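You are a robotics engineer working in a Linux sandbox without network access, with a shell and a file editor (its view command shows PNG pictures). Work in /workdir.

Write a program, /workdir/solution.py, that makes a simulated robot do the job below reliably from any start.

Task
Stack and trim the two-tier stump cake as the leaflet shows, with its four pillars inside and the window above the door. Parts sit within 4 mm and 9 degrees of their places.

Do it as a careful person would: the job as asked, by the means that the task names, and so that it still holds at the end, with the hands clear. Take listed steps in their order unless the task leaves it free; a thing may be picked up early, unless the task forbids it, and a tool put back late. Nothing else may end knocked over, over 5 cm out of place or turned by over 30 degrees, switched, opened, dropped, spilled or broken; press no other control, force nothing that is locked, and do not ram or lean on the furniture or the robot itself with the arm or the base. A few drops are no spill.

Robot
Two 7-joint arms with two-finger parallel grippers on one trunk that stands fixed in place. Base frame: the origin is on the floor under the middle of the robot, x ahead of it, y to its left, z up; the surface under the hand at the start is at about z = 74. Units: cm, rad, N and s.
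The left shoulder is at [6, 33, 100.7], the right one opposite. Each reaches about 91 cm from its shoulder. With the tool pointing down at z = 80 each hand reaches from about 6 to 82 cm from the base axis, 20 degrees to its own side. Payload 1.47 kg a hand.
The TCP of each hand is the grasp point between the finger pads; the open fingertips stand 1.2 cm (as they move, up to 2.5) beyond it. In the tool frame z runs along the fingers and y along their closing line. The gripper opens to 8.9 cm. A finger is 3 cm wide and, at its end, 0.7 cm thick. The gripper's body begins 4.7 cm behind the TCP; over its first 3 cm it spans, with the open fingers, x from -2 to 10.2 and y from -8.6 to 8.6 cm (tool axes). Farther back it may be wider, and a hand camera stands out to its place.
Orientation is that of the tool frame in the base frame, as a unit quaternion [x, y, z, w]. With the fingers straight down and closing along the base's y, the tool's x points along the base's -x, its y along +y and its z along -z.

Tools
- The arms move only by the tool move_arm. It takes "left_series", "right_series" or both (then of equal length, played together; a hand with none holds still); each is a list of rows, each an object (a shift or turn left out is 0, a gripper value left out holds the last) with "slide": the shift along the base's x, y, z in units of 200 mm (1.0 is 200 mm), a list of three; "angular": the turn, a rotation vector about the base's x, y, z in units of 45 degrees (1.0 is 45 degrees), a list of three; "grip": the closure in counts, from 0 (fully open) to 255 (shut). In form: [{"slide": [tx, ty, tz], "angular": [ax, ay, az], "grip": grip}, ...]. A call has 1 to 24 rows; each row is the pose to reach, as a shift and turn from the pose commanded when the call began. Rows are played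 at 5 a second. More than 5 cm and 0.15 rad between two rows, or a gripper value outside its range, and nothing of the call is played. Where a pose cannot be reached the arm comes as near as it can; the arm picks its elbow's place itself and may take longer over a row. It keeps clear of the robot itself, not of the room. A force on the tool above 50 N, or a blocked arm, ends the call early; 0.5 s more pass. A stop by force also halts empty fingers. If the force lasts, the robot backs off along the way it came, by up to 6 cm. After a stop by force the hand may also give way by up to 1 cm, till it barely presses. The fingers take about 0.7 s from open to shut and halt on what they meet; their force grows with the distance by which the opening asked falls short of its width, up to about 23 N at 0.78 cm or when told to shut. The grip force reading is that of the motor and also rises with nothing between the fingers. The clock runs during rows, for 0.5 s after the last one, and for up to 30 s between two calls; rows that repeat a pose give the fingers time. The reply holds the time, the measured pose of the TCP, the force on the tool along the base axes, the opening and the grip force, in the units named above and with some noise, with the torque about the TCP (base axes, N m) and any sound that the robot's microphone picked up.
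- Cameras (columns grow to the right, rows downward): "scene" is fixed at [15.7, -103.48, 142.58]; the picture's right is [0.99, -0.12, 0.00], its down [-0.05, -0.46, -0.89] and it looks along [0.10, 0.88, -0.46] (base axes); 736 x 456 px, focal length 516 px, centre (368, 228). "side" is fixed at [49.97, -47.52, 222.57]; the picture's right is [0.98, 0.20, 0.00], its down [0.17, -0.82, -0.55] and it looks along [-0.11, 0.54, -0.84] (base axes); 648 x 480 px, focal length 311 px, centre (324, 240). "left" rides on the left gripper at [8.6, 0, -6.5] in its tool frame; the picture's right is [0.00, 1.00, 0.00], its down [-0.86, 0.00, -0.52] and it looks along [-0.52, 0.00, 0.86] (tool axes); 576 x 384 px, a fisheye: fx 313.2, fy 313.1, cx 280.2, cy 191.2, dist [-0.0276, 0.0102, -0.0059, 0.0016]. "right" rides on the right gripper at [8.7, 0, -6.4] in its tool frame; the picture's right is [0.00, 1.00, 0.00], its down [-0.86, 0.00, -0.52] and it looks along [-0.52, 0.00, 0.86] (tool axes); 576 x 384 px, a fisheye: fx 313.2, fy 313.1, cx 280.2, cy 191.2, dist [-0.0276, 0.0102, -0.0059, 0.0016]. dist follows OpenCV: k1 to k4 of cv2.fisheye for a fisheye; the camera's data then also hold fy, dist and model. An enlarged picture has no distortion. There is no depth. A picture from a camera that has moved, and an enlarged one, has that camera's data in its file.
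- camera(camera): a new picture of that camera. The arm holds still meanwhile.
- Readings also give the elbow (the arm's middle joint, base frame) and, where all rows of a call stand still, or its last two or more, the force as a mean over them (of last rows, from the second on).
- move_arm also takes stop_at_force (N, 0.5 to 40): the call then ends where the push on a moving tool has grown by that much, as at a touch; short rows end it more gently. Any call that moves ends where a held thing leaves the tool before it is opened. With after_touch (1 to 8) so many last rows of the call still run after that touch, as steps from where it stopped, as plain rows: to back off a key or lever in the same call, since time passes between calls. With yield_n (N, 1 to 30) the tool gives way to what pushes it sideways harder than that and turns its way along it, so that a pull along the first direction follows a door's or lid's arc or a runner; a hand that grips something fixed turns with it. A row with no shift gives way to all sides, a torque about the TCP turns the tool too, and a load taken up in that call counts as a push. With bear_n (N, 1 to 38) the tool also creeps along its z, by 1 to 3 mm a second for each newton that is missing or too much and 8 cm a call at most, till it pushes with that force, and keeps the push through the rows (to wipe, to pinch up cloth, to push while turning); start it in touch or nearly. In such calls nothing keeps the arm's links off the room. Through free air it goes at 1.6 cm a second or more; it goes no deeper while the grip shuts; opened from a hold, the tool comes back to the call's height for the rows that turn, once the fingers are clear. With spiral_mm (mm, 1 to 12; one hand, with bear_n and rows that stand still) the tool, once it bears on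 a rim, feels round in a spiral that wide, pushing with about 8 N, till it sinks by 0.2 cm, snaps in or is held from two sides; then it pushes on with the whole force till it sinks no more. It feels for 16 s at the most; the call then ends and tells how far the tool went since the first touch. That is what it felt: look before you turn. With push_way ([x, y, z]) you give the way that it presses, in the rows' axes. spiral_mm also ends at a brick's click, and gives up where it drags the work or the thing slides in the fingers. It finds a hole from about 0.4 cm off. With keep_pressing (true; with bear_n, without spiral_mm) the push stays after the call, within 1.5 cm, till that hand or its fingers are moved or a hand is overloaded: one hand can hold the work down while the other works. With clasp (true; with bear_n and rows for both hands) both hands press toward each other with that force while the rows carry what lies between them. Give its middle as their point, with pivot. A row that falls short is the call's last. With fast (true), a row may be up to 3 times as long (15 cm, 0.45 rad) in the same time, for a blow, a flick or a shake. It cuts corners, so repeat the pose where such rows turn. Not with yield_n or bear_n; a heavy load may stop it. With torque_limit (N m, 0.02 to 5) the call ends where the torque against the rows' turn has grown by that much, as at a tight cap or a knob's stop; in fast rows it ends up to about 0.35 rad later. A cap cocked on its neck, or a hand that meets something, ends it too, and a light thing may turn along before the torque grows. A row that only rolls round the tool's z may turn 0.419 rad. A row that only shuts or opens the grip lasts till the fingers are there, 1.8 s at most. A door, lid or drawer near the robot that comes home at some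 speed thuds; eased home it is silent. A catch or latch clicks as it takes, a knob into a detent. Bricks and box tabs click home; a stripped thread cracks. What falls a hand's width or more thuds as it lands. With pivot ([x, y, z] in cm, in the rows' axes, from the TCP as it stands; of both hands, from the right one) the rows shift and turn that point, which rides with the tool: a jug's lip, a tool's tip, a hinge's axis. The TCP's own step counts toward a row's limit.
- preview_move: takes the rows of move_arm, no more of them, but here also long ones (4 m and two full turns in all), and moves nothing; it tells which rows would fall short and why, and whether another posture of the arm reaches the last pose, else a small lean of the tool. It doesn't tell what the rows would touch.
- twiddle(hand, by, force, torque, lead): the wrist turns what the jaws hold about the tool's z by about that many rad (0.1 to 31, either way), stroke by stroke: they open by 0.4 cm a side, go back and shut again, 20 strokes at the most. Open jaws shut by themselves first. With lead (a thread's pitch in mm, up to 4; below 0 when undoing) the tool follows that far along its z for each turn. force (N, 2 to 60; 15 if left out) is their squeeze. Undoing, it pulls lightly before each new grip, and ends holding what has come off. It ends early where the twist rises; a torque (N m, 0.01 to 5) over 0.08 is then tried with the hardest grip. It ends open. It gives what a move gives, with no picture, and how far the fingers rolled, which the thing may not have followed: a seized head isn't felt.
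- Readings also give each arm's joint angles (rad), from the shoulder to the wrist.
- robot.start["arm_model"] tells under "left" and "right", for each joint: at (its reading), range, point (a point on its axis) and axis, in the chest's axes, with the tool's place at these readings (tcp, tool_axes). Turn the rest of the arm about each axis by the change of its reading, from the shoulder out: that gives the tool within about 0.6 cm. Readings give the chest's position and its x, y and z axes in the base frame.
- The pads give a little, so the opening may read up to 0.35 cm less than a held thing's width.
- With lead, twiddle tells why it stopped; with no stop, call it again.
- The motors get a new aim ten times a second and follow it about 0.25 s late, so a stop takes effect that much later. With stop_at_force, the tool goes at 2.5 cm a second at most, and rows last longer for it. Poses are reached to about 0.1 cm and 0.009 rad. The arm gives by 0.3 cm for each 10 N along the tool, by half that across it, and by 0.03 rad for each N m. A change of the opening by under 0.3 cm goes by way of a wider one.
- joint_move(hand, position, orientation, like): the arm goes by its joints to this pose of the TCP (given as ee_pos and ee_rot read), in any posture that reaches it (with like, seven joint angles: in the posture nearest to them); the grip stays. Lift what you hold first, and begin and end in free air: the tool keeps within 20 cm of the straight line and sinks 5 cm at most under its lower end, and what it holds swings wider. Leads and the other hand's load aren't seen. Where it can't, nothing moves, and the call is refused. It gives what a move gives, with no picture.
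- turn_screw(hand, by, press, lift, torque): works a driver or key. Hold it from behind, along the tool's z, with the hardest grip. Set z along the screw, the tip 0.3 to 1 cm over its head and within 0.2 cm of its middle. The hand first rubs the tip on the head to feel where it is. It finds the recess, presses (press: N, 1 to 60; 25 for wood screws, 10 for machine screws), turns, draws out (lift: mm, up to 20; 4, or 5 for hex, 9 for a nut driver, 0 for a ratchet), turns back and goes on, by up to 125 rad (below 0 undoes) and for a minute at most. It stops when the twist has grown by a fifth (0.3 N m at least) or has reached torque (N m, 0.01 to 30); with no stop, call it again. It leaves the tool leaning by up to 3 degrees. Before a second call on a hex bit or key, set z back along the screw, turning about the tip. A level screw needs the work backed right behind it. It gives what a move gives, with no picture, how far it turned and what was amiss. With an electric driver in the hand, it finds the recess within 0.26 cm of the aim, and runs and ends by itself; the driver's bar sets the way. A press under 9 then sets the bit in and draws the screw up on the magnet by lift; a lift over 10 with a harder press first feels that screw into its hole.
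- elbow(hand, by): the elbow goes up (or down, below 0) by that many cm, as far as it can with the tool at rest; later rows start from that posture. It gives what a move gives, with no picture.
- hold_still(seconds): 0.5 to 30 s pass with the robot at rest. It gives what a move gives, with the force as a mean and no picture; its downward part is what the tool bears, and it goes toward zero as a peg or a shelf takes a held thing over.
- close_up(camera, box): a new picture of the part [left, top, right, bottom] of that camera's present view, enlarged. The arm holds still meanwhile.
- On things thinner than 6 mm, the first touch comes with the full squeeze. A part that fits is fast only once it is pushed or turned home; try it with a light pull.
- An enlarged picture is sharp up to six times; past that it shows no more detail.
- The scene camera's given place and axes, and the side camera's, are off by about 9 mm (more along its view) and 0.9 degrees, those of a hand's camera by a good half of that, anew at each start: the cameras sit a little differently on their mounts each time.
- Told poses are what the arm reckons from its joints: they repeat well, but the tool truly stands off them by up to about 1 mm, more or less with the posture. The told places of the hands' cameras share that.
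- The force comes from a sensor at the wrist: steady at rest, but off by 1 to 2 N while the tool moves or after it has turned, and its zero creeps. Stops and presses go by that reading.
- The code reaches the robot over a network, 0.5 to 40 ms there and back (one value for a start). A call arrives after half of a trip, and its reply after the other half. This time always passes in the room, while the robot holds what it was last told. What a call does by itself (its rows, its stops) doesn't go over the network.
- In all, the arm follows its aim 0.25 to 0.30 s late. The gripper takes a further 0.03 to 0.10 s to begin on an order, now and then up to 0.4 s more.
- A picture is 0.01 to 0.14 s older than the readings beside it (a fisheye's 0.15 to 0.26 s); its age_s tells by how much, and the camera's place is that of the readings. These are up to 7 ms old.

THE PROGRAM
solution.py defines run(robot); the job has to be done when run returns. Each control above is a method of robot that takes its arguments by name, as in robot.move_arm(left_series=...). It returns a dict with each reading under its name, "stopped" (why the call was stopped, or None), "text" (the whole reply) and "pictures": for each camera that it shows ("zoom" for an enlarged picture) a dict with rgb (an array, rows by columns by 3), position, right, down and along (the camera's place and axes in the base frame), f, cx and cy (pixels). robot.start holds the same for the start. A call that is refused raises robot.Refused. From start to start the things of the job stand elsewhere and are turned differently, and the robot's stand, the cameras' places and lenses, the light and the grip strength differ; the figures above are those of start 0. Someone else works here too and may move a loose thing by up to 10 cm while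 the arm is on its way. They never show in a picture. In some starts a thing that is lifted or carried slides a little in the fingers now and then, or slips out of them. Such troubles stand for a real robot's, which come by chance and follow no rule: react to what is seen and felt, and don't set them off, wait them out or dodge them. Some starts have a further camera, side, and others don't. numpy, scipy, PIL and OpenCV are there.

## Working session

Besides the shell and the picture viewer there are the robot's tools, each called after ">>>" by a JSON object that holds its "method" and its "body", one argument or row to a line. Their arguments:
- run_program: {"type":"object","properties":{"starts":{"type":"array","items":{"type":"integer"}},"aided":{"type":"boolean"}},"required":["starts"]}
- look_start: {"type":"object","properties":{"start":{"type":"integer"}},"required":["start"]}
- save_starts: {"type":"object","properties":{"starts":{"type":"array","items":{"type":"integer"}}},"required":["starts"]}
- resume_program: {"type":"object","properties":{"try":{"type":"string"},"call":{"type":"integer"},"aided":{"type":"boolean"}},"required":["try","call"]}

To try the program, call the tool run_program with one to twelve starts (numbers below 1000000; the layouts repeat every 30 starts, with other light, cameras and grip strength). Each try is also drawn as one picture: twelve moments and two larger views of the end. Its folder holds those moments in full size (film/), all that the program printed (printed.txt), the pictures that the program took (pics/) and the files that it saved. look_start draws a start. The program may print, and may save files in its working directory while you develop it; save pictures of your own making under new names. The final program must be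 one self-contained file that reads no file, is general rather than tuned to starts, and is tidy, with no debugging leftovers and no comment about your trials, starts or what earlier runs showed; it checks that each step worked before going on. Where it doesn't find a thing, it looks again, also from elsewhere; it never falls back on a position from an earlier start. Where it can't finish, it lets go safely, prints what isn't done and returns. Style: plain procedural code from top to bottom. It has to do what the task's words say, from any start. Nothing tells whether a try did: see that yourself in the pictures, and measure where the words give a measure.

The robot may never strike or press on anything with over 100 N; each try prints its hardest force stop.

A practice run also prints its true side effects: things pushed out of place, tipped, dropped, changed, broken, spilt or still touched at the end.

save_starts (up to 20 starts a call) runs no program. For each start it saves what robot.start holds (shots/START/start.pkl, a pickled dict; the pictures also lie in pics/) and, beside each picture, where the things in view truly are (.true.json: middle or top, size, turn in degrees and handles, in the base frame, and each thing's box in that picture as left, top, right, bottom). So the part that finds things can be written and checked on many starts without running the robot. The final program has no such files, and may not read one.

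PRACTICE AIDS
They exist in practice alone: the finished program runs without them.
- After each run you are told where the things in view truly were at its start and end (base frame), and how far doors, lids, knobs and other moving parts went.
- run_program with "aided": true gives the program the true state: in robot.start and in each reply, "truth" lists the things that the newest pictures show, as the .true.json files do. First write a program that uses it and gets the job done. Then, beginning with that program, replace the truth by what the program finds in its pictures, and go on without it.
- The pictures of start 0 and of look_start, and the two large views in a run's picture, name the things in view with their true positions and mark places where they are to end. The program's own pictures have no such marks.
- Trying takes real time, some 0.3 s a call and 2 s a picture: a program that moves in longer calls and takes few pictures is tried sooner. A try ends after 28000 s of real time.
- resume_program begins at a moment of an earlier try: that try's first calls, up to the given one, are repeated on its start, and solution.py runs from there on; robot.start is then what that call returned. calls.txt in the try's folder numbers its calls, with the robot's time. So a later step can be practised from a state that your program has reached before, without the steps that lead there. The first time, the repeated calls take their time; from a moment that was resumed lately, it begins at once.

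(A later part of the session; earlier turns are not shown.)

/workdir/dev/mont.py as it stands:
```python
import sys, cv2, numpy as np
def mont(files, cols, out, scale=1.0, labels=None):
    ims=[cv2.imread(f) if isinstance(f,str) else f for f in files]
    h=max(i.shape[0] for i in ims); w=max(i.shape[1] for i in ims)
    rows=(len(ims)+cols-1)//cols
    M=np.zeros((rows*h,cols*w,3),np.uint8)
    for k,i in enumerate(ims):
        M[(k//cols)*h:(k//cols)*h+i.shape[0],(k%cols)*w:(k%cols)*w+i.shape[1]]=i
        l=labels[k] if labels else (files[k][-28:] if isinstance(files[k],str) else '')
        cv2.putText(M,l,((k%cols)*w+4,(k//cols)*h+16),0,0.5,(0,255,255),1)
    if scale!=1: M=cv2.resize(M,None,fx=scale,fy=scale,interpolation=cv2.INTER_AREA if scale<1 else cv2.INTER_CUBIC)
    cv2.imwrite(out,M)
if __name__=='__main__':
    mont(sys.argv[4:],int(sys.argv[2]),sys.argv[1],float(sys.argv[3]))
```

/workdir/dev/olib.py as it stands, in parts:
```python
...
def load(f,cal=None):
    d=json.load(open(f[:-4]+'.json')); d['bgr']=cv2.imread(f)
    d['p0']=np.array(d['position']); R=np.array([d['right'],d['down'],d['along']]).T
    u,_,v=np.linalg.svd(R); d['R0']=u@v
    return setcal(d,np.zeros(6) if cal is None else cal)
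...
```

```bash
cd /workdir; cat dev/src/b_vision.py
```

```text
# ---------------------------------------------------------------- pictures

# Ranges of log red/green, log green/blue (both against the table's) and log brightness.
COLOURS = {
    "red": ((0.37, 2.0), (-0.50, 0.02), (-2.5, 2.0)),
    "orange": ((0.16, 0.50), (-0.28, 0.50), (-0.9, 2.0)),
    "rust": ((0.11, 0.50), (-0.52, -0.28), (-1.0, 2.0)),
    "teal": ((-1.50, -0.20), (-0.50, -0.02), (-2.5, 2.0)),
    "yellow": ((-0.03, 0.17), (0.24, 1.20), (-1.0, 2.0)),
    "wafer": ((0.0, 0.13), (0.09, 0.28), (-0.7, 0.5)),
    "moss": ((-0.50, -0.12), (0.08, 0.90), (-1.5, 2.0)),
    "white": ((-0.22, -0.04), (-0.38, -0.10), (-0.65, 2.0)),
}
# Sheen washes these out along slanted tracks: their second range is of green/blue less so much of red/green.
SLANTS = {"orange": 1.4, "rust": 1.4}


def project(pic, points):
    x, y, z = np.moveaxis((np.asarray(points, float) - pic["pose"][:3, 3]) @ pic["pose"][:3, :3], -1, 0)
    if pic["dist"] is None:
        gain = 1 / np.maximum(z, 1e-3)
    else:
        radius = np.hypot(x, y) + 1e-9
        angle = np.arctan2(radius, z)
        gain = angle * np.polyval(pic["dist"], angle ** 2) / radius
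    return np.stack([x * gain, y * gain], -1) * pic["f"] + pic["centre"]


def rays_of(pic, pixels):
    flat = (np.asarray(pixels, float) - pic["centre"]) / pic["f"]
    radius = norm(flat, axis=-1, keepdims=True) + 1e-9
    angle = np.arctan(radius)
    if pic["dist"] is not None:
        for _ in range(6):
            angle = radius / np.polyval(pic["dist"], angle ** 2)
    return np.concatenate([flat / radius * np.sin(angle), np.cos(angle)], -1) @ pic["pose"][:3, :3].T


def sample(image, pixels, outside=0.0):
    pixels = np.clip(pixels, -1e4, 1e4).astype(np.float32)
    return cv2.remap(image, pixels[..., 0], pixels[..., 1], cv2.INTER_LINEAR,
                     borderMode=cv2.BORDER_CONSTANT, borderValue=(outside,) * 3)


def within(pic, pixels, border=2):
    return ((pixels > border) & (pixels < np.array(pic["rgb"].shape[1::-1]) - 1 - border)).all(-1)


def tints(rgb):
    red, green, blue = np.moveaxis(np.log(rgb + 8), -1, 0)
    bright = np.log(rgb.mean(-1) + 8)
    return np.stack([red - green, green - blue, bright - np.percentile(bright, 65)], -1).astype(np.float32)


def likeness(pic, colour, shaded=False):
    """How much each pixel has a colour, from 0 to 1. With shaded, its brightness doesn't count."""
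    if (colour, shaded) not in pic:
        tint = tints(pic["rgb"]) - state["table tint"][pic["hand"]]
        tint[..., 1] -= SLANTS.get(colour, 0) * tint[..., 0]
        low, high = np.array(COLOURS[colour]).T
        inside = np.minimum(tint - low, high - tint) / (0.06, 0.08, 0.3) + 0.5
        pic[colour, shaded] = inside.clip(0, 1)[..., :2 if shaded else 3].prod(-1).astype(np.float32)
    return pic[colour, shaded]


def read_picture(hand, raw):
    """A camera's new picture with its calibrated pose and the hand's own fingers as they stand."""
    told, tool, joints = np.eye(4), tool_of(hand), joints_of(hand)
    told[:3] = np.array([raw["right"], raw["down"], raw["along"], raw["position"]], float).T
    told[:3, :3] = Rotation.from_matrix(told[:3, :3]).as_matrix()
    fisheye = raw.get("dist") is not None and np.any(raw["dist"])
    return dict(hand=hand, told=told, joints=joints, pose=drift(hand, joints, state["bias"][hand]) @ told @ state["mount"][hand],
                rgb=cv2.GaussianBlur(np.asarray(raw["rgb"], np.float32), (0, 0), 0.6 if fisheye else 1.0),
                f=np.array([raw["f"], raw.get("fy", raw["f"]) if fisheye else raw["f"]]),
                centre=np.array([raw["cx"], raw["cy"]]) - 0.5,
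                dist=np.r_[raw["dist"][::-1], 1.0] if fisheye else None,
                fingers=[body for pose in finger_poses(opening_of(hand)) for body in placed(FINGER, tool @ pose)]
                + placed(PALM[:1], tool))


def table_tint(pic):
    """The commonest tint of the surface in front of a hand camera."""
    xs, ys = np.meshgrid(np.arange(0, 28, 0.5), np.arange(-30, 30, 0.5))
    pixels = project(pic, np.stack([xs + pic["pose"][0, 3], ys + pic["pose"][1, 3], xs * 0 + state["table"]], -1))
    seen = sample(tints(pic["rgb"]), pixels)[within(pic, pixels)]
    seen = seen[seen[:, 2] > -0.5, :2]
    tint = np.median(seen[seen[:, 1] > np.percentile(seen[:, 1], 30)], axis=0)
    for width in (0.08, 0.05, 0.04):
        tint = np.median(seen[norm(seen - tint, axis=1) < width], axis=0)
    return np.r_[tint, 0.0]


# ---------------------------------------------------------------- fitting a shape to pictures

def outline(pic, shape, pose, others):
    """Points on the visible outlines of a shape, their outward normals in the picture, their solids."""
    scale = pic["f"][0] / norm(apply(pose, shape[0]["middle"]) - pic["pose"][:3, 3])
    points, normals, owners = [], [], []
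    for index, piece in enumerate(shape):
        if piece["sharp"]:
            flat = project(pic, apply(pose, piece["corners"]))
            ring = cv2.convexHull(flat.astype(np.float32), returnPoints=False)[:, 0]
            sides = flat[np.roll(ring, -1)] - flat[ring]
            lengths = norm(sides, axis=1) + 1e-9
            at = np.linspace(0, lengths.sum(), int(np.clip(lengths.sum() / scale / 0.16, 12, 200)), endpoint=False)
            side = np.searchsorted(np.cumsum(lengths), at, side="right")
            rest = ((np.cumsum(lengths)[side] - at) / lengths[side])[:, None]
            points.append(piece["corners"][ring[side]] * rest + piece["corners"][np.roll(ring, -1)[side]] * (1 - rest))
            normals.append(sides[side, ::-1] * (1, -1) / lengths[side, None])
            owners.append(np.full(len(at), index))
    points, normals, owners = np.vstack(points), np.vstack(normals), np.concatenate(owners)
    pixels, eye = project(pic, apply(pose, points)), pic["pose"][:3, 3]
    bodies = placed(shape, pose) + others + pic["fingers"]
    inner = cast(bodies, eye, rays_of(pic, pixels - normals * 0.04 * scale))[0]
    outer, outer_far = cast(bodies, eye, rays_of(pic, pixels + normals * 0.1 * scale))
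    hidden = (outer >= len(shape)) & (outer_far < norm(apply(pose, points) - eye, axis=1) - 0.5)
    keep = (inner == owners) & (outer != owners) & ~hidden & within(pic, pixels, 4)
    return points[keep], normals[keep], owners[keep], scale


def find_edges(pic, shape, pose, others, reach):
    """For each outline point, the picture's best edge within reach along its normal, and its strength."""
    points, normals, owners, scale = outline(pic, shape, pose, others)
    if not len(points):
        return None
    pixels = project(pic, apply(pose, points))
    blur = max(1.0, reach * scale / 14)
    gap, span = round(2.5 * blur), max(reach * scale, 2.0)
    steps = np.arange(-math.ceil(span) - gap, math.ceil(span) + gap + 1)
    lines = pixels[:, None] + normals[:, None] * steps[:, None]
    beside = normals[:, None, ::-1] * (1, -1) * max(1.0, 0.04 * scale)
    rgb = sum(sample(pic["rgb"], lines + k * beside) for k in (-1, 0, 1)) / 3
    rise = ndimage.gaussian_filter1d(rgb, blur, axis=1, order=1, mode="nearest")
    slope = norm(rise, axis=2)
    contrast = slope * (blur + 1) * 2.5 / (rgb.mean(2) + 25) * within(pic, lines, gap)
    worth = contrast / (contrast + 0.15)
    for index in np.unique(owners):
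        mine, colour = owners == index, shape[index]["colour"]
        if colour == "dark":
            worth[mine] *= np.where(rise[mine].sum(2) > 0, 1, 0.1)
        elif colour in COLOURS:
            like = ndimage.gaussian_filter1d(sample(likeness(pic, colour, True), lines[mine]), blur, axis=1)
            worth[mine] *= (0.25 + 0.75 * np.roll(like, gap, 1)) * (1 - 0.6 * np.roll(like, -gap, 1))
    worth *= (slope >= np.roll(slope, 1, 1)) & (slope >= np.roll(slope, -1, 1)) & (abs(steps) <= span)
    best = (worth * np.exp(-0.7 * (steps / span) ** 2)).argmax(1).clip(1, len(steps) - 2)
    before, peak, after = (slope[np.arange(len(best)), best + k] for k in (-1, 0, 1))
    where = steps[best] + (0.5 * (before - after) / np.minimum(before - 2 * peak + after, -1e-6)).clip(-0.5, 0.5)
    return dict(pic=pic, points=points, normals=normals / scale, found=pixels + normals * where[:, None],
                worth=worth[np.arange(len(best)), best])


def misfit(edges, world):
    return ((project(edges["pic"], world) - edges["found"]) * edges["normals"]).sum(1)


def fit(pics, shape, pose, sigma, others=(), reach=0.6, axes=None):
    """Moves a pose till the shape's outline lies on the pictures' edges.

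    sigma tells how far the pose may be off along and about the given axes (else its own).
    Returns the pose and the share of the visible outline that has an edge.
    """
    axes = pose if axes is None else axes
    start, six, stiff = inv(axes) @ pose, np.zeros(6), 1 / np.array(sigma, float) ** 2
    reaches = [max(0.12, reach * 0.68 ** k) for k in range(math.ceil(math.log(reach / 0.12) / 0.385) + 2)]
    for reach in reaches:
        seen = [edges for pic in pics if (edges := find_edges(pic, shape, pose, list(others), reach))]
        if not seen:
            return pose, 0.0
        trust = min(1, 30 / sum(len(edges["points"]) for edges in seen)) / (0.02 + 0.15 * reach) ** 2
        for _ in range(4):
            normal, push = np.diag(stiff), -stiff * six
            for edges in seen:
                world = apply(pose, edges["points"])
                error = misfit(edges, world)
                slope = np.stack([misfit(edges, world + 0.01 * axis) - error for axis in axes[:3, :3].T], 1) / 0.01
                rows = np.hstack([slope, np.radians(np.cross(apply(inv(axes), world) - six[:3], slope))])
                weight = trust * edges["worth"] / (1 + (error / (0.3 * reach)) ** 2)
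                normal += rows.T @ (rows * weight[:, None])
                push -= rows.T @ (error * weight)
            step = np.linalg.solve(normal, push)
            six = np.r_[six[:3] + step[:3], turn_of(turn(*step[3:]) @ turn(*six[3:]))]
            pose = axes @ motion(six) @ start
    good = np.concatenate([(abs(misfit(e, apply(pose, e["points"]))) < 0.07) * np.minimum(1, e["worth"] / 0.25)
                           for e in seen])
    return pose, good.sum() / max(len(good), 20)


def best_fit(pics, shape, pose, sigma, others, axes, starts):
    """Fits from the given pose and, if that is poor, from some (shift, turn) starts around it."""
    best, handicap = fit(pics, shape, pose, sigma, others, 0.6, axes), 0.08
    for start in starts if best[1] < 0.85 else ():
        other = fit(pics, shape, axes @ motion(start) @ inv(axes) @ pose, sigma, others, 0.6, axes)
        if other[1] > best[1] + handicap:
            best, handicap = other, 0.0
    return best


def colour_match(pics, shape, pose, others=(), around=None):
    """Overlap, from 0 to 1, of the pixels that have the shape's colours and those that should."""
    corners = apply(pose, np.vstack([piece["corners"] for piece in shape]))
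    both = either = 1e-6
    for pic in pics:
        flat = project(pic, corners if around is None else around)
        xs, ys = np.meshgrid(*[np.linspace(low, high, 36) for low, high in zip(flat.min(0), flat.max(0))])
        pixels = np.stack([xs, ys], -1).reshape(1, -1, 2)
        first = cast(placed(shape, pose) + list(others) + pic["fingers"], pic["pose"][:3, 3], rays_of(pic, pixels[0]))[0]
        shown = (first < len(shape)) & within(pic, pixels[0])
        for colour in {piece["colour"] for piece in shape} & set(COLOURS):
            like = sample(likeness(pic, colour), pixels)[0] * shown
            should = np.isin(first, [i for i, piece in enumerate(shape) if piece["colour"] == colour]) & shown
            both += like[should].sum()
            either += should.sum() + (0 if colour == "white" else like[~should].sum())
    return both / either if either > 10 else 0.0
```

```bash
cd /workdir/dev; ls ../runs/022_start79/ | grep measure_held | head -60 | tr '\n' ' '; cat sv.py; python3 sv.py 022_start79 236 412 0.6 238,242,247,251,405,410
```

```text
f0083_measure_held.jpg f0109_measure_held.jpg f0134_measure_held.jpg f0159_measure_held.jpg f0197_measure_held.jpg f0238_measure_held+.jpg f0238_measure_held.jpg f0242_measure_held+.jpg f0242_measure_held.jpg f0247_measure_held.jpg f0251_measure_held.jpg f0255_measure_held.jpg f0259_measure_held.jpg f0263_measure_held.jpg f0268_measure_held.jpg f0272_measure_held.jpg f0276_measure_held.jpg f0280_measure_held.jpg f0285_measure_held.jpg f0290_measure_held.jpg f0294_measure_held.jpg f0306_measure_held.jpg f0311_measure_held.jpg f0315_measure_held.jpg f0319_measure_held.jpg f0323_measure_held.jpg f0327_measure_held.jpg f0332_measure_held.jpg f0336_measure_held.jpg f0341_measure_held.jpg f0345_measure_held.jpg f0349_measure_held.jpg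 f0354_measure_held.jpg f0359_measure_held.jpg f0363_measure_held.jpg f0373_measure_held+.jpg f0373_measure_held.jpg f0405_measure_held.jpg f0410_measure_held.jpg f0415_measure_held.jpg f0419_measure_held.jpg f0423_measure_held.jpg f0427_measure_held.jpg f0431_measure_held.jpg f0435_measure_held.jpg f0439_measure_held+.jpg f0439_measure_held.jpg f0443_measure_held.jpg f0447_measure_held.jpg f0451_measure_held.jpg f0455_measure_held.jpg f0459_measure_held.jpg f0470_measure_held.jpg f0507_measure_held.jpg f0540_measure_held+.jpg f0540_measure_held.jpg f0577_measure_held.jpg f0606_measure_held.jpg f0636_measure_held+.jpg f0636_measure_held.jpg # sv.py RUN A B [scale] : montage of the pictures taken between two calls
from dl import *
pic,ns,calls=load_pics(sys.argv[1]); sel=[n for n in ns if int(sys.argv[2])<=n<=int(sys.argv[3])]
if len(sys.argv)>5: sel=[int(x) for x in sys.argv[5].split(',')]
ims=[]
for n in sel:
    im=cv2.imread(pic(n)['file']); im=cv2.resize(im,None,fx=384/im.shape[0],fy=384/im.shape[0],interpolation=cv2.INTER_AREA); ims.append(im)
mont(ims,3 if len(ims)>4 else len(ims) if len(ims)<4 else 2,'/workdir/pics/m1.png',float(sys.argv[4]) if len(sys.argv)>4 else 0.8,[str(n) for n in sel]); print(sel)
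[238, 242, 247, 251, 405, 410]
```

View /workdir/pics/m1.png

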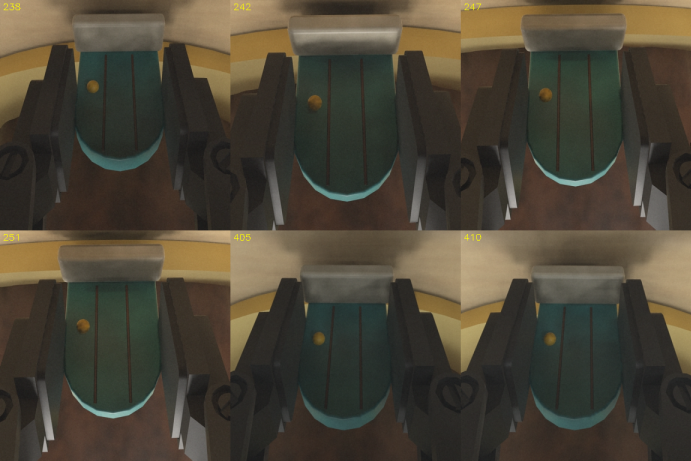

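```bash
cd /workdir/dev; grep -n "^ 23[0-9]\|^ 24[0-7]" ../runs/022_start79/log.txt | cut -c1-150; python3 - <<'E'
import cv2,numpy as np
R='/workdir/runs/022_start79/'
ims=[cv2.imread(R+f) for f in ('f0238_measure_held.jpg','f0238_measure_held+.jpg','f0251_measure_held.jpg','f0405_measure_held.jpg')]
print([i.shape for i in ims])
ims=[cv2.resize(i,(600,int(600*i.shape[0]/i.shape[1]))) for i in ims]
h=max(i.shape[0] for i in ims)
ims=[cv2.copyMakeBorder(i,0,h-i.shape[0],0,0,0) for i in ims]
m=np.vstack([np.hstack(ims[:2]),np.hstack(ims[2:])])
m=np.clip(m.astype(float)*1.6,0,255).astype(np.uint8)
cv2.imwrite('/workdir/pics/m2.png',m)
E
```

```text
98: 235   382    fit measure_base+ [-0.01, 0.01, 0.01, -0.0, -0.0, 0.0] sup 1.00
99: 235   382   measure_base -> True ERR [-0.15, 0.14, 0.03] yaw -87/-87 tilt 0/0
100: 238   386    fit measure_held [-0.0, 0.14, 0.0, -0.0, 0.0, -0.3] sup 0.68
101: 238   386    fit measure_held+ [-0.2, 0.12, 0.52, -0.1, 16.4, -0.3] sup 0.92
102: 238   386   measure_held -> True ERR [0.34, 0.14, -0.19] yaw -87/-88 tilt 17/4
103: 240   390   stop touch 2.5 [46.88, 5.02, 79.16] F [-0.3, 0.0, 0.2]
104: 242   392    fit measure_held [-0.02, 0.0, 0.01, 0.1, 0.1, -0.4] sup 0.70
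105: 242   392    fit measure_held+ [0.2, 0.03, -0.53, -0.2, 13.4, -0.1] sup 0.92
106: 242   392   measure_held -> True ERR [-0.02, 0.11, -0.09] yaw -87/-88 tilt 14/7
107: 245   396   stop touch 2.5 [46.75, 5.07, 78.83] F [-0.3, 0.4, 0.4]
108: 247   397    fit measure_held [0.03, 0.04, 0.02, -0.1, 0.0, 0.4] sup 0.88
109: 247   397   measure_held -> True ERR [-0.01, 0.2, -0.1] yaw -88/-88 tilt 0/21
[(576, 576, 3), (576, 576, 3), (576, 576, 3), (576, 576, 3)]
```

View /workdir/pics/m2.png

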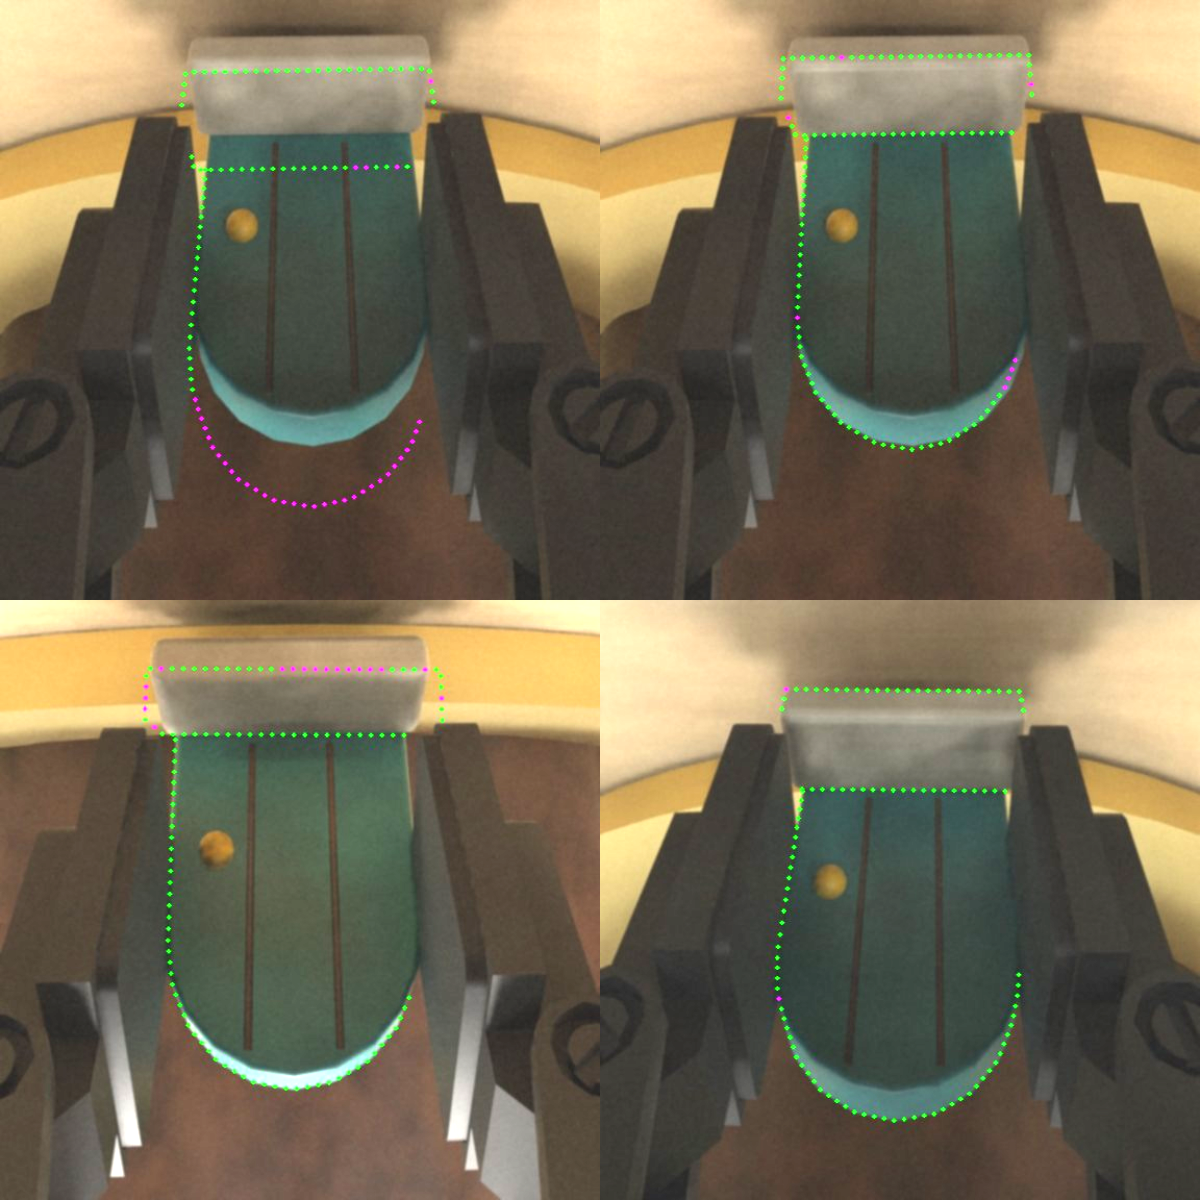

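```bash
cd /workdir/dev; cat dl.py | head -40; python3 - <<'E'
import pickle,numpy as np
calls,start=pickle.load(open('/workdir/runs/022_start79/calls.pkl','rb'))
for n in list(range(404,430))+list(range(468,477)):
    c,kw,r=calls[n-1]
    if isinstance(r,tuple): print(n,c,r); continue
    T=[t for t in (r['truth']['things'] if isinstance(r.get('truth'),dict) else r.get('truth',[])) if 'door' in t['name']] if c!='move_arm' else []
    rows=kw.get('left_series')
    print(n,c,kw.get('stop_at_force'),len(rows) if rows else '',np.round(np.array(rows[-1].get('slide',[0,0,0]))*20,2) if rows else '',r['left_ee_pos'],r['left_wrist_force'],r['left_opening'],r['left_grip_force'],(r['stopped'] or '')[:60],[ (t['centre'],t['tilt']) for t in T])
E
```

```text
"""offline helpers: loads the src pieces into this namespace"""
import glob,json,pickle,os,sys,time
_d=os.path.dirname(os.path.abspath(__file__))
for _f in sorted(glob.glob(_d+'/src/*.py')): exec(compile(open(_f).read(),_f,'exec'))
from mont import mont
np.set_printoptions(precision=3,suppress=True,linewidth=160)
def reset():
    state.update({'bias':{h:np.zeros(7) for h in HANDS},'mount':{h:np.eye(4) for h in HANDS},'table':74.0,'table tint':{},'fisheye':{}})
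def load_start(n):
    reset(); s=pickle.load(open(f'/workdir/shots/{n}/start.pkl','rb')); out={}
    state['readings']=dict(s); state['arm']={h:read_arm(s,h) for h in HANDS}
    for h in HANDS:
        out[h]=read_picture(h,s['pictures'][h]); state['table tint'][h]=table_tint(out[h])
    return s,out
def load_png(f,hand,opening=8.88):
    d=json.load(open(f[:-4]+'.json')); d['rgb']=cv2.imread(f)[...,::-1]
    p=read_picture(hand,d,np.eye(4),opening); return read_picture(hand,d,p['told']@inv(LENS),opening)
def draw(pic,shape,pose,others=(),im=None,reach=0.12):
    im=np.ascontiguousarray(pic['rgb'][...,::-1].clip(0,255).astype(np.uint8)) if im is None else im
    e=find_edges(pic,shape,pose,list(others),reach)
    if e:
        w=apply(pose,e['points'])
        for u,r,k in zip(project(pic,w),misfit(e,w),e['worth']):
            cv2.circle(im,tuple(np.round(u*4).astype(int)),6 if pic['dist'] is None else 2,(0,255,0) if abs(r)<.07 and k>.12 else (255,0,255),-1,cv2.LINE_AA,2)
    return im

def load_fits(run):
    """recorded fit inputs of a run, with their pictures"""
    run=sorted(glob.glob('/workdir/runs/%s*'%run))[0]
    calls,start=pickle.load(open(run+'/calls.pkl','rb'))
    files=dict(zip([k+1 for k,c in enumerate(calls) if c[0] in('camera','close_up') and not isinstance(c[2],tuple)],sorted((f for f in glob.glob(run+'/pics/*.png') if '/000_' not in f),key=lambda f:int(os.path.basename(f).split('_')[0]))))
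    fits=pickle.load(open(run+('/fits.pkl' if os.path.exists(run+'/fits.pkl') else '/replay/fits.pkl'),'rb'))
    for f in fits:
        for p in f['pics']: p['file']=files.get(p['n'])
    return fits
def wake(f):
    state['table tint']=f['tint']
    for p in f['pics']:
        p['rgb']=cv2.GaussianBlur(np.asarray(cv2.imread(p['file'])[...,::-1],np.float32),(0,0),0.6 if p['dist'] is not None else 1.0)
    f['shape']=SHAPES[f['kind']] if isinstance(f['kind'],str) else f['kind']
404 move_arm None 7 [ 1.7  -1.13 -8.13] [46.58, 5.07, 79.42] [0.2, 0.6, -0.9] 3.36 17.5  []Traceback (most recent call last):
  File "<stdin>", line 8, in <module>
KeyError: 'left_ee_pos'
```

```bash
cd /workdir; sed -n 1,310p dev/src/c_arm.py
```

```text
# ---------------------------------------------------------------- the arms

def call(control, **arguments):
    reply = getattr(state["robot"], control)(**arguments)
    state["readings"].update(reply)
    return reply


def drift(hand, joints, bias):
    """The change from a hand's told pose to its true one, if its joints read off by some degrees."""
    true, told = forward(hand, np.array([joints + np.radians(bias), joints]))[0]
    return true @ inv(told)


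def tool_of(hand):
    told = shift(*state["readings"][hand + "_ee_pos"])
    told[:3, :3] = Rotation.from_quat(state["readings"][hand + "_ee_rot"]).as_matrix()
    return drift(hand, joints_of(hand), state["bias"][hand]) @ told


def joints_of(hand):
    return np.array(state["readings"][hand + "_joint angles"], float)


def opening_of(hand):
    return float(np.clip(state["readings"][hand + "_opening"], 0, FULL_OPEN))


def read_arm(start, hand):
    """The arm's joints as screws in the base frame."""
    model, chest = start["arm_model"][hand], shift(*start["chest position"])
    chest[:3, :3] = np.transpose(start["chest axes"])
    axes = np.array(model["axis"]) @ chest[:3, :3].T
    axes /= norm(axes, axis=1, keepdims=True)
    points, screws, tool = apply(chest, model["point"]), np.zeros((7, 4, 4)), shift(*model["tcp"])
    screws[:, :3, :3] = [np.cross(np.eye(3), axis) for axis in axes]
    screws[:, :3, 3] = np.cross(points, axes)
    tool[:3, :3] = Rotation.from_matrix(np.transpose(model["tool_axes"])).as_matrix()
    return dict(axes=axes, points=points, screws=screws, tool=chest @ tool,
                at=np.array(model["at"]), limits=np.array(model["range"]).T)


def forward(hand, joints):
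    """Tool poses, joint places and joint axes for rows of joint angles."""
    arm = state["arm"][hand]
    pose, points, axes = np.tile(np.eye(4), (len(joints), 1, 1)), [], []
    for k, screw in enumerate(arm["screws"]):
        points.append(pose[:, :3, :3] @ arm["points"][k] + pose[:, :3, 3])
        axes.append(pose[:, :3, :3] @ arm["axes"][k])
        angle = (joints[:, k] - arm["at"][k])[:, None, None]
        pose = pose @ (np.eye(4) + np.sin(angle) * screw + (1 - np.cos(angle)) * (screw @ screw))
    return pose @ arm["tool"], np.stack(points, 1), np.stack(axes, 1)


def postures(hand, poses, like=None):
    """Elbow-up joint angles for tool poses, and how awkward each is (infinite if out of reach)."""
    arm, poses = state["arm"][hand], np.array(poses)
    low, high = arm["limits"]
    joints = np.tile([0, 0, 0, 1.8, 0, 1.5, 0] if like is None else like, (len(poses), 1))
    if like is None:
        wrist = poses[:, :3, 3] - 20 * poses[:, :3, 2] - arm["points"][0]
        joints[:, 0] = np.arctan2(wrist[:, 1], np.maximum(wrist[:, 0], 5)) * np.sign(arm["axes"][0, 2])
    rest, ease = joints.copy(), np.array([0.1, 0, 1, 0, 0.1, 0, 0])
    for step in range(36):
        tools, points, axes = forward(hand, joints)
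        rolling = step > 12 or like is not None
        error = np.hstack([(poses[:, :3, 3] - tools[:, :3, 3]) / 30,
                           np.radians(turn_of(poses @ inv(tools))) if rolling
                           else np.cross(tools[:, :3, 2], poses[:, :3, 2])])
        if step == 12 and like is None:
            joints[:, 6] += np.radians(turn_of(poses @ inv(tools)) * axes[:, 6]).sum(1)
            joints[:, 6] = (joints[:, 6] + math.pi) % (2 * math.pi) - math.pi
            continue
        slopes = np.concatenate([np.cross(axes, tools[:, None, :3, 3] - points) / 30, axes], 2)
        inward = np.clip(joints, low + 0.35, high - 0.35) - joints
        firm = 1e4 if step > 20 else 300
        normal = firm * slopes @ slopes.transpose(0, 2, 1) + np.eye(7) * (ease + 8 * (inward != 0) + 1.5)[:, None]
        push = firm * (slopes @ error[..., None])[..., 0] + ease * (rest - joints) + 8 * inward
        change = np.linalg.solve(normal, push[..., None])[..., 0]
        joints = joints + change / np.maximum(1, abs(change).max(1, keepdims=True) / 0.35)
    margin = np.minimum(joints - low, high - joints).min(1)
    agility = np.linalg.svd(slopes, compute_uv=False)[:, -1]
    cost = 0.5 * abs(joints[:, 2]) + 6 * np.maximum(0, 0.4 - margin) + 15 * np.maximum(0, 0.25 - agility)
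    return joints, np.where((norm(error, axis=1) < 0.005) & (margin > 0.12) & (agility > 0.06), cost, np.inf)


def obstacles(*skip):
    """The solids of everything known, but for the given things and what is in a hand."""
    return [body for thing in state["things"] if thing["pose"] is not None and not thing["held"]
            and not any(thing is other for other in skip) for body in placed(thing["shape"], thing["pose"])]


def arm_clearance(hand, joints, bodies):
    """Least distance from the forearm and wrist, taken as rows of balls, to the solids."""
    tools, points, _ = forward(hand, np.atleast_2d(joints))
    balls = [points[:, 3] + (points[:, 5] - points[:, 3]) * k for k in (0, 0.25, 0.5, 0.75, 1)]
    balls += [points[:, 6]] + [tools[:, :3, 3] - back * tools[:, :3, 2] for back in (17, 21, 25)]
    return clearance(np.vstack(balls), bodies, np.repeat([6.5] * 4 + [7.0, 5.0, 4.5, 4.5, 4.5], len(tools)))


def carried_skin(hand):
    """Points on a hand as it is now, and on what it holds, in the tool's frame."""
    held = [apply(thing["held"][1], skin(piece, 1.0)) for thing in load_of(hand) for piece in thing["shape"]]
    return np.vstack([hand_skin(opening_of(hand))] + held)


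def between(start, end, spacing=2.0):
    """Poses along the straight move from one pose to another."""
    move, spin = end[:3, 3] - start[:3, 3], turn_of(end @ inv(start))
    count = max(1, math.ceil(norm(move) / spacing), math.ceil(norm(spin) / spacing / 4))
    return [shift(*(start[:3, 3] + move * k / count)) @ turn(*(spin * k / count)) @ shift(*-start[:3, 3]) @ start
            for k in range(count + 1)]


def all_clear(poses, points, bodies, margin):
    return all(clearance(apply(pose, points), bodies, enough=margin) >= margin for pose in poses)


def play(hand, rows, **options):
    """Plays rows of (shift, turn) from the present pose. False if a touch or anything else stopped them."""
    rows = [dict(slide=(move / 20).tolist(), angular=(spin / 45).tolist()) for move, spin in rows]
    try:
        return not call("move_arm", **{hand + "_series": rows}, **options)["stopped"]
    except state["robot"].Refused:
        return False


def slide(hand, goal, step=4.0, guard=None, settle=0):
    """Moves the tool straight, step cm a row, and rests for some rows. False if it was stopped.

    With guard, it stops where it meets that force.
    """
    here = tool_of(hand)
    move, spin = goal[:3, 3] - here[:3, 3], turn_of(goal @ inv(here))
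    count = max(1, math.ceil(norm(move) / step), math.ceil(norm(spin) / 7))
    for done in range(0, count, 20):
        shares = [k / count for k in range(1, min(20, count - done) + 1)]
        shares += shares[-1:] * (settle if done + 20 >= count else 0)
        if not play(hand, [(move * share, spin * share) for share in shares], **({"stop_at_force": guard} if guard else {})):
            return False
    return True


def set_opening(hand, opening):
    call("move_arm", **{hand + "_series": [{"grip": round(255 * (1 - np.clip(opening / FULL_OPEN, 0, 1)))}] * 2})


def load_of(hand):
    return [thing for thing in state["things"] if thing["held"] and thing["held"][0] == hand]


def arrived(hand, goal):
    error = inv(goal) @ tool_of(hand)
    return norm(error[:3, 3]) < 0.4 and norm(turn_of(error)) < 2


def ways_out(hand, pose, joints, points, bodies):
    """The (length, pose, joints) of free places above a pose, some nearer the middle of the arm's reach."""
    outward, margin = pose[:2, 3] - state["arm"][hand]["points"][0, :2], min(1.5, clearance(apply(pose, points), bodies) - 0.3)
    inward = outward / norm(outward) * np.clip(45 - norm(outward), -14, 9)
    moves = [(0, 0, 6), (0, 0, 12), (*inward / 2, 8), (0, 0, 19), (*inward, 19)]
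    ends = [shift(*move) @ pose for move in moves]
    return [(0, pose, joints)] + [(norm(move), end, angles) for move, end, angles, cost
                                  in zip(moves, ends, *postures(hand, ends, joints))
                                  if cost < np.inf and all_clear(between(pose, end), points, bodies, margin)]


def stations(hand, first, last, length, angle):
    """Joint angles and tool poses on the way between two postures, at most length and angle apart."""
    path = np.linspace(first, last, 200)
    poses = forward(hand, path)[0]
    progress = np.cumsum(np.maximum(norm(np.diff(poses[:, :3, 3], axis=0), axis=1) / length,
                                    norm(turn_of(poses[1:] @ inv(poses[:-1])), axis=1) / angle))
    marks = np.linspace(0, progress[-1], math.floor(progress[-1]) + 2)[1:]
    picks = 1 + np.searchsorted(progress, marks).clip(0, 198)
    return path[picks], poses[picks]


def glide(hand, first, last):
    """Leads the tool gently along the path that it takes between two postures."""
    poses = stations(hand, first, last, 2.5, 6)[1]
    for done in range(0, len(poses), 24):
        here = tool_of(hand)
        if not play(hand, [(pose[:3, 3] - here[:3, 3], turn_of(pose @ inv(here))) for pose in poses[done:done + 24]]):
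            return False
    return True


def swing(hand, first, last):
    """Takes the arm by its joints between two postures, in hops so short that it keeps to that path."""
    for joints, pose in zip(*stations(hand, first, last, 32, 150)):
        try:
            if call("joint_move", hand=hand, position=pose[:3, 3].tolist(), like=joints.tolist(),
                    orientation=Rotation.from_matrix(pose[:3, :3]).as_quat().tolist())["stopped"]:
                return False
        except state["robot"].Refused:
            return glide(hand, joints_of(hand), last)
    return True


def free_move(hand, goal):
    """Takes the hand to a pose through free air, lifting it on the way as needed. False if it isn't there."""
    here, points, step = tool_of(hand), carried_skin(hand), 2.0 if load_of(hand) else 4.0
    bodies = obstacles() + placed(PALM, tool_of(HANDS[1 - HANDS.index(hand)]))
    margin = min([1.5] + [clearance(apply(pose, points), bodies) - 0.3 for pose in (here, goal)])
    (joints,), (cost,) = postures(hand, [goal])
    if cost == np.inf:
        return False
    if abs(joints - joints_of(hand)).max() < 0.4 and all_clear(between(here, goal, 1.0), points, bodies, margin):
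        if not slide(hand, goal, step, settle=2):
            return False
        if arrived(hand, goal):
            return True
    routes = itertools.product(ways_out(hand, tool_of(hand), joints_of(hand), points, bodies),
                               ways_out(hand, goal, joints, points, bodies))
    for (rise, up, first), (_, down, last) in sorted(routes, key=lambda route: route[0][0] + route[1][0]):
        path = np.linspace(first, last, 3 + int(abs(first - last).max() / 0.07))
        if arm_clearance(hand, path, bodies) > 1 and all_clear(forward(hand, path)[0], points, bodies, 2.5):
            return ((not rise or slide(hand, up, step)) and (glide if load_of(hand) else swing)(hand, first, last)
                    and norm((tool_of(hand) - down)[:3, 3]) < 2 and slide(hand, goal, step, settle=2) and arrived(hand, goal))
    return False


def park(hand):
    """Takes an idle hand up to its own side, out of the other's way."""
    side = 1 if hand == "left" else -1
    spots = [shift(33, 50 * side, 112) @ aim(heading) for heading in (-40 * side, -90 * side, 180, 90 * side)]
    if norm(tool_of(hand)[:3, 3] - spots[0][:3, 3]) > 3:
        roll = abs(postures(hand, spots)[0][:, 6] - joints_of(hand)[6])
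        any(free_move(hand, spots[k]) for k in np.argsort(roll))


def travel(hand, goal):
    park(HANDS[1 - HANDS.index(hand)])
    return free_move(hand, goal)


# ---------------------------------------------------------------- looking with a hand camera

def snap(hand):
    return read_picture(hand, call("camera", camera=hand)["pictures"][hand])


def zoom(hand, points):
    """An enlarged picture of some points, or a plain one if they don't fit into it."""
    view = dict(state["first"][hand], pose=tool_of(hand) @ LENS @ state["mount"][hand])
    size = np.array(view["rgb"].shape[1::-1])
    pixels = project(view, points).clip(0, size)
    side = max(96, np.ptp(pixels, axis=0).max() + 24)
    if side > size[1] - 20:
        return snap(hand)
    corner = ((pixels.min(0) + pixels.max(0) - side) / 2).clip(0, size - side)
    reply = call("close_up", camera=hand, box=[int(v) for v in np.r_[corner, corner + side]])
    return read_picture(hand, reply["pictures"]["zoom"])


def corners_of(shape, pose, spread=0.0):
    corners = apply(pose, np.vstack([piece["corners"] for piece in shape]))
    return (corners[:, None] + box(*[(-spread, spread)] * 2, (0,))).reshape(-1, 3) if spread else corners


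def viewpoint(target, distance, heading, pitch, roll=0.0, off=19.0):
    """The tool pose that shows a point from a distance, off degrees from the way the fingers point."""
    sight = np.array([-math.sin(math.radians(off)), 0, math.cos(math.radians(off))])
    return shift(*target) @ aim(heading, pitch, roll) @ shift(*(-distance * sight - LENS[:3, 3]))


def go_to_best(hands, choices):
    """Takes a hand to the cheapest of some (cost, pose) choices that is in free air. Returns that hand."""
    ranked, bodies = [], obstacles()
    for hand in hands:
        joints, costs = postures(hand, [pose for _, pose in choices])
        costs += 0.5 * abs(joints - joints_of(hand)).max(1) + [cost for cost, _ in choices]
        ranked += [(costs[k], hand, k, joints[k]) for k in np.flatnonzero(costs < np.inf)]
    tries = 0
    for _, hand, k, joints in sorted(ranked, key=lambda entry: entry[0]):
        if all_clear([choices[k][1]], carried_skin(hand), bodies, 3) and arm_clearance(hand, joints, bodies) > 2:
            if travel(hand, choices[k][1]):
                return hand
            tries += 1
            if tries == 6:
                break
    return None


def view(hands, points, earlier=(), skip=(), like=None):
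    """An enlarged picture of some points, from a free side that adds to the earlier pictures of them.

    With like, a hand that is turned as in that pose is preferred.
    """
    middle, bodies, choices = (points.min(0) + points.max(0)) / 2, obstacles(*skip), []
    nearest = max(19, 3 * norm(points - middle, axis=1).max())
    sights = [(middle - pic["pose"][:3, 3]) / norm(middle - pic["pose"][:3, 3]) for pic in earlier]
    probes = points[::max(1, len(points) // 24)]
    loads = [thing for thing in state["things"] if thing["held"]]
    for heading, pitch, farther in itertools.product(range(0, 360, 30), (-15, 5, 22), (0, 8, 16)):
        pose = viewpoint(middle, nearest + farther, heading, pitch, off=11 if loads else 19)
        eye = apply(pose, LENS[:3, 3])
        lengths = norm(probes - eye, axis=1)
        load = [body for thing in loads for body in placed(thing["shape"], pose @ thing["held"][1])]
        pic = dict(state["first"][hands[0]], pose=pose @ LENS)
        hidden = np.mean((cast(bodies + load, eye, (probes - eye) / lengths[:, None])[1] < lengths - 1.5)
                         | ~within(pic, project(pic, probes), 12))
        apart = min([norm((middle - eye) / norm(middle - eye) - sight) for sight in sights], default=1)
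        turned = 0 if like is None else norm(turn_of(pose @ inv(like))) / 25
        choices.append((8 * hidden + 6 * max(0, 0.7 - apart) + farther / 12 + abs(pitch - 5) / 30 + turned, pose))
    hand = go_to_best(hands, choices)
    return zoom(hand, points) if hand else None
```

```bash
cd /workdir/dev; cat > raw.py <<'E'
# raw.py RUN HAND NAME A B : raw calls
import pickle,numpy as np,sys
run,h,name,a,b=sys.argv[1:6]
calls,start=pickle.load(open('/workdir/runs/%s/calls.pkl'%run,'rb'))
for n in range(int(a),int(b)+1):
    c,kw,r=calls[n-1]
    if isinstance(r,tuple): print(n,c,r); continue
    T=[t for t in (r['truth']['things'] if isinstance(r.get('truth'),dict) else r.get('truth',[])) if name in t['name']] if c!='move_arm' else []
    rows=kw.get(h+'_series')
    if rows or c=='joint_move': print(n,kw.get('stop_at_force'),len(rows or []),np.round(np.array(rows[-1].get('slide',[0,0,0]))*20,2) if rows else '',r.get(h+'_ee_pos'),r.get(h+'_wrist_force'),r.get(h+'_opening'),r.get(h+'_grip_force'),'STOP' if r['stopped'] else '')
    else: print(n,c,[(t['centre'],t['tilt']) for t in T])
E
python3 raw.py 022_start79 left door 404 434; python3 raw.py 022_start79 left door 468 478
```

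```text
404 None 7 [ 1.7  -1.13 -8.13] [46.58, 5.07, 79.42] [0.2, 0.6, -0.9] 3.36 17.5 
405 close_up [([48.6, 5.1, 78.4], 1), ([56.9, 29.6, 74.4], 0)]
406 None 1 [ 0.14  0.01 -0.57] [46.7, 5.03, 78.87] [0.2, 0.6, -0.7] 3.36 17.5 
407 4 3 [ 0.67  0.08 -0.02] [47.01, 5.14, 78.76] [-0.3, 0.2, -0.2] 3.36 17.3 STOP
408 2.5 18 [1.41 0.01 0.09] [46.98, 5.12, 78.77] [-1.2, -0.1, -0.6] 3.36 17.9 STOP
409 8 4 [-0.5  -0.02  0.  ] [46.54, 5.08, 78.84] [0.1, 0.0, -0.4] 3.36 17.1 
410 close_up [([48.5, 5.2, 77.8], 1), ([56.9, 29.6, 74.4], 0)]
411 None 1 [ 0.2  -0.01  0.12] [46.75, 5.03, 78.96] [0.0, -0.1, -0.6] 3.36 18.0 
412 4 3 [ 0.64  0.07 -0.  ] [47.32, 5.17, 78.89] [0.1, -0.1, -0.1] 3.36 17.7 
413 2.5 14 [ 1.11 -0.03  0.07] [48.16, 5.12, 78.93] [0.3, -0.5, -3.3] 3.36 17.5 STOP
414 8 6 [-1.02 -0.05  0.  ] [47.11, 5.09, 79.03] [0.1, -0.1, -0.3] 3.36 17.8 
415 close_up [([49.1, 5.1, 78.0], 1), ([56.9, 29.6, 74.4], 0)]
416 4 2 [ 0.28  0.04 -0.28] [47.32, 5.12, 78.81] [0.1, -0.1, 0.0] 3.36 17.7 STOP
417 2.5 15 [ 1.12  0.05 -0.06] [47.92, 5.11, 78.81] [0.1, 0.0, 0.2] 3.36 17.5 STOP
418 8 5 [-0.78 -0.04  0.  ] [47.1, 5.08, 78.81] [0.0, 0.0, 0.0] 3.36 17.1 
419 close_up [([49.1, 5.1, 77.8], 1), ([56.9, 29.6, 74.4], 0)]
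420 4 2 [0.3  0.03 0.26] [47.41, 5.14, 78.99] [-0.2, -0.1, -0.3] 3.36 18.0 
421 2.5 14 [1.04 0.02 0.07] [47.93, 5.14, 79.05] [-0.4, 0.2, -0.3] 3.36 17.1 STOP
422 8 5 [-0.79 -0.04  0.  ] [47.15, 5.02, 79.04] [0.2, -0.1, -0.3] 3.36 17.2 
423 close_up [([49.1, 5.1, 78.0], 1), ([56.9, 29.6, 74.4], 0)]
424 4 2 [ 0.27  0.06 -0.38] [47.36, 5.13, 78.79] [0.0, -0.2, 0.1] 3.36 17.0 STOP
425 2.5 14 [ 1.11  0.   -0.13] [47.7, 5.07, 78.81] [0.1, 0.2, 0.4] 3.36 17.8 STOP
426 8 4 [-0.53 -0.02  0.  ] [47.14, 5.09, 78.82] [0.0, 0.0, 0.1] 3.36 17.7 
427 close_up [([49.1, 5.1, 77.8], 1), ([56.9, 29.6, 74.4], 0)]
428 4 2 [ 0.29 -0.19  0.03] [47.44, 4.91, 78.81] [-0.1, 0.2, 0.3] 3.36 17.2 
429 2.5 14 [1.04 0.04 0.04] [48.28, 4.95, 78.82] [-0.2, 0.0, 0.1] 3.36 17.4 STOP
430 8 6 [-1.1  -0.05  0.  ] [47.16, 4.93, 78.8] [0.1, 0.0, -0.5] 3.36 17.5 
431 close_up [([49.2, 5.0, 77.8], 1), ([56.9, 29.6, 74.4], 0)]
432 4 2 [0.24 0.42 0.04] [47.39, 5.29, 78.91] [-0.1, -0.1, -0.2] 3.36 17.0 
433 2.5 14 [ 1.06  0.11 -0.07] [48.3, 5.32, 78.81] [0.1, -0.9, -0.2] 3.36 17.1 STOP
434 8 6 [-1.14 -0.05  0.  ] [47.13, 5.3, 78.8] [0.1, 0.1, -0.3] 3.36 17.3 
468 None 6 [-12.87  -0.53  -6.73] [46.97, 5.05, 91.79] [-0.5, -0.3, -0.2] 3.36 17.7 
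469 None 9 [  0.     0.04 -12.01] [46.98, 5.11, 79.75] [-0.2, -0.1, -0.3] 3.36 17.4 
470 close_up [([48.7, 5.2, 78.4], 1), ([56.9, 29.6, 74.4], 0)]
471 None 1 [ 0.08  0.   -0.57] [47.01, 5.1, 79.16] [-0.2, -0.2, -0.3] 3.36 17.2 
472 4 3 [0.7  0.04 0.02] [47.81, 5.07, 79.19] [0.7, 0.1, -0.2] 3.36 16.8 
473 2.5 12 [ 0.95  0.12 -0.02] [48.64, 5.24, 79.15] [-0.8, 0.5, -0.3] 3.36 17.2 
474 4 8 [1.87 0.03 0.02] [50.55, 5.26, 79.18] [-0.6, -0.6, -0.8] 3.36 17.8 
475 3 16 [ 1.21  0.06 -0.01] [50.93, 5.29, 79.15] [-1.0, -0.2, -0.8] 3.36 17.1 STOP
476 None 2 [0 0 0] [50.91, 5.29, 79.15] [0.2, -0.1, -0.1] 4.96 0.0 
477 None 7 [-0.74  0.03  6.96] [50.12, 5.35, 86.18] [0.0, -0.2, 0.2] 4.96 0.1 
478 close_up [([52.6, 5.3, 77.8], 0), ([56.9, 29.6, 74.4], 0)]
```

```bash
cd /workdir/runs; ls | sed 's/_.*//' | sort | uniq -c | tail -12 | tr '\n' ' '; python3 - <<'E'
import glob,re
for f in sorted(glob.glob('/workdir/runs/0[12][0-9]_*/log.txt')):
    run=f.split('/')[-2]
    if int(run[:3])<17 or int(run[:3])>22: continue
    L=open(f).read().split('\n'); kind=None; last=None
    for i,l in enumerate(L):
        if 'fit_part ===' in l: kind=l.split()[-1]
        if 'measure_held ->' in l:
            m=re.search(r'tilt (\d+)/(\d+)',l)
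            loose=[x for x in L[max(0,i-8):i] if x[:4]==l[:4] and 'measure_held+' in x]
            if m and abs(int(m[1])-int(m[2]))>4 and (run,kind)!=last:
                last=(run,kind)
                print(run,kind,l[:4],len(loose),l[l.find('ERR'):])
E
```

```text
      4 016       4 017       1 018       1 019      12 020      10 021      12 022       1 023       1 024       1 025       1 026       1 027 017_start7 tier  985 6 ERR [-0.04, 0.21, -0.12] yaw -90/-92 tilt 0/16
017_start8 pillar  169 0 ERR [0.19, -0.12, 0.09] yaw 179/67 tilt 0/180
017_start8 door  378 0 ERR [0.5, -0.08, -0.25] yaw -91/-91 tilt 0/10
021_start47 pillar  182 0 ERR [-0.07, -0.2, -0.02] yaw -118/39 tilt 0/177
021_start47 door  405 1 ERR [0.33, -0.19, -0.25] yaw -89/-89 tilt 20/0
021_start48 pillar  436 0 ERR [0.01, 0.05, -0.02] yaw -60/143 tilt 0/180
021_start48 tier  506 6 ERR [-0.69, 0.37, 0.28] yaw -90/-94 tilt 0/17
022_start78 fungus  436 0 ERR [-0.03, -0.05, -0.19] yaw 135/-45 tilt 180/0
022_start79 door  238 1 ERR [0.34, 0.14, -0.19] yaw -87/-88 tilt 17/4
```

```bash
cd /workdir/runs; python3 - <<'E'
import glob,re,collections
S=collections.defaultdict(list)
for f in sorted(glob.glob('/workdir/runs/0[12][0-9]_*/log.txt')):
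    run=f.split('/')[-2]
    if int(run[:3])<18 or int(run[:3])>22: continue
    L=open(f).read().split('\n'); kind=None; n=0
    for i,l in enumerate(L):
        if 'fit_part ===' in l: kind=l.split()[-1]; n=0
        if 'measure_base ->' in l: n=0
        if 'measure_held ->' in l: n+=1
        if 'feel_in -> in' in l: S[kind].append(n)
        if 'feel_in -> FAILED' in l: S[kind].append(-n)
for k,v in S.items(): print(k,sorted(collections.Counter(v).items()))
E
```

```text
fungus [(1, 85), (2, 5), (3, 1)]
pillar [(1, 124), (2, 3), (3, 2), (7, 1)]
tier [(-7, 1), (-6, 1), (1, 28), (2, 2)]
door [(-14, 5), (-12, 1), (1, 26), (2, 3), (4, 2), (7, 1), (12, 1)]
toadstool [(1, 54), (2, 3), (3, 1)]
candle [(1, 87), (2, 1)]
```

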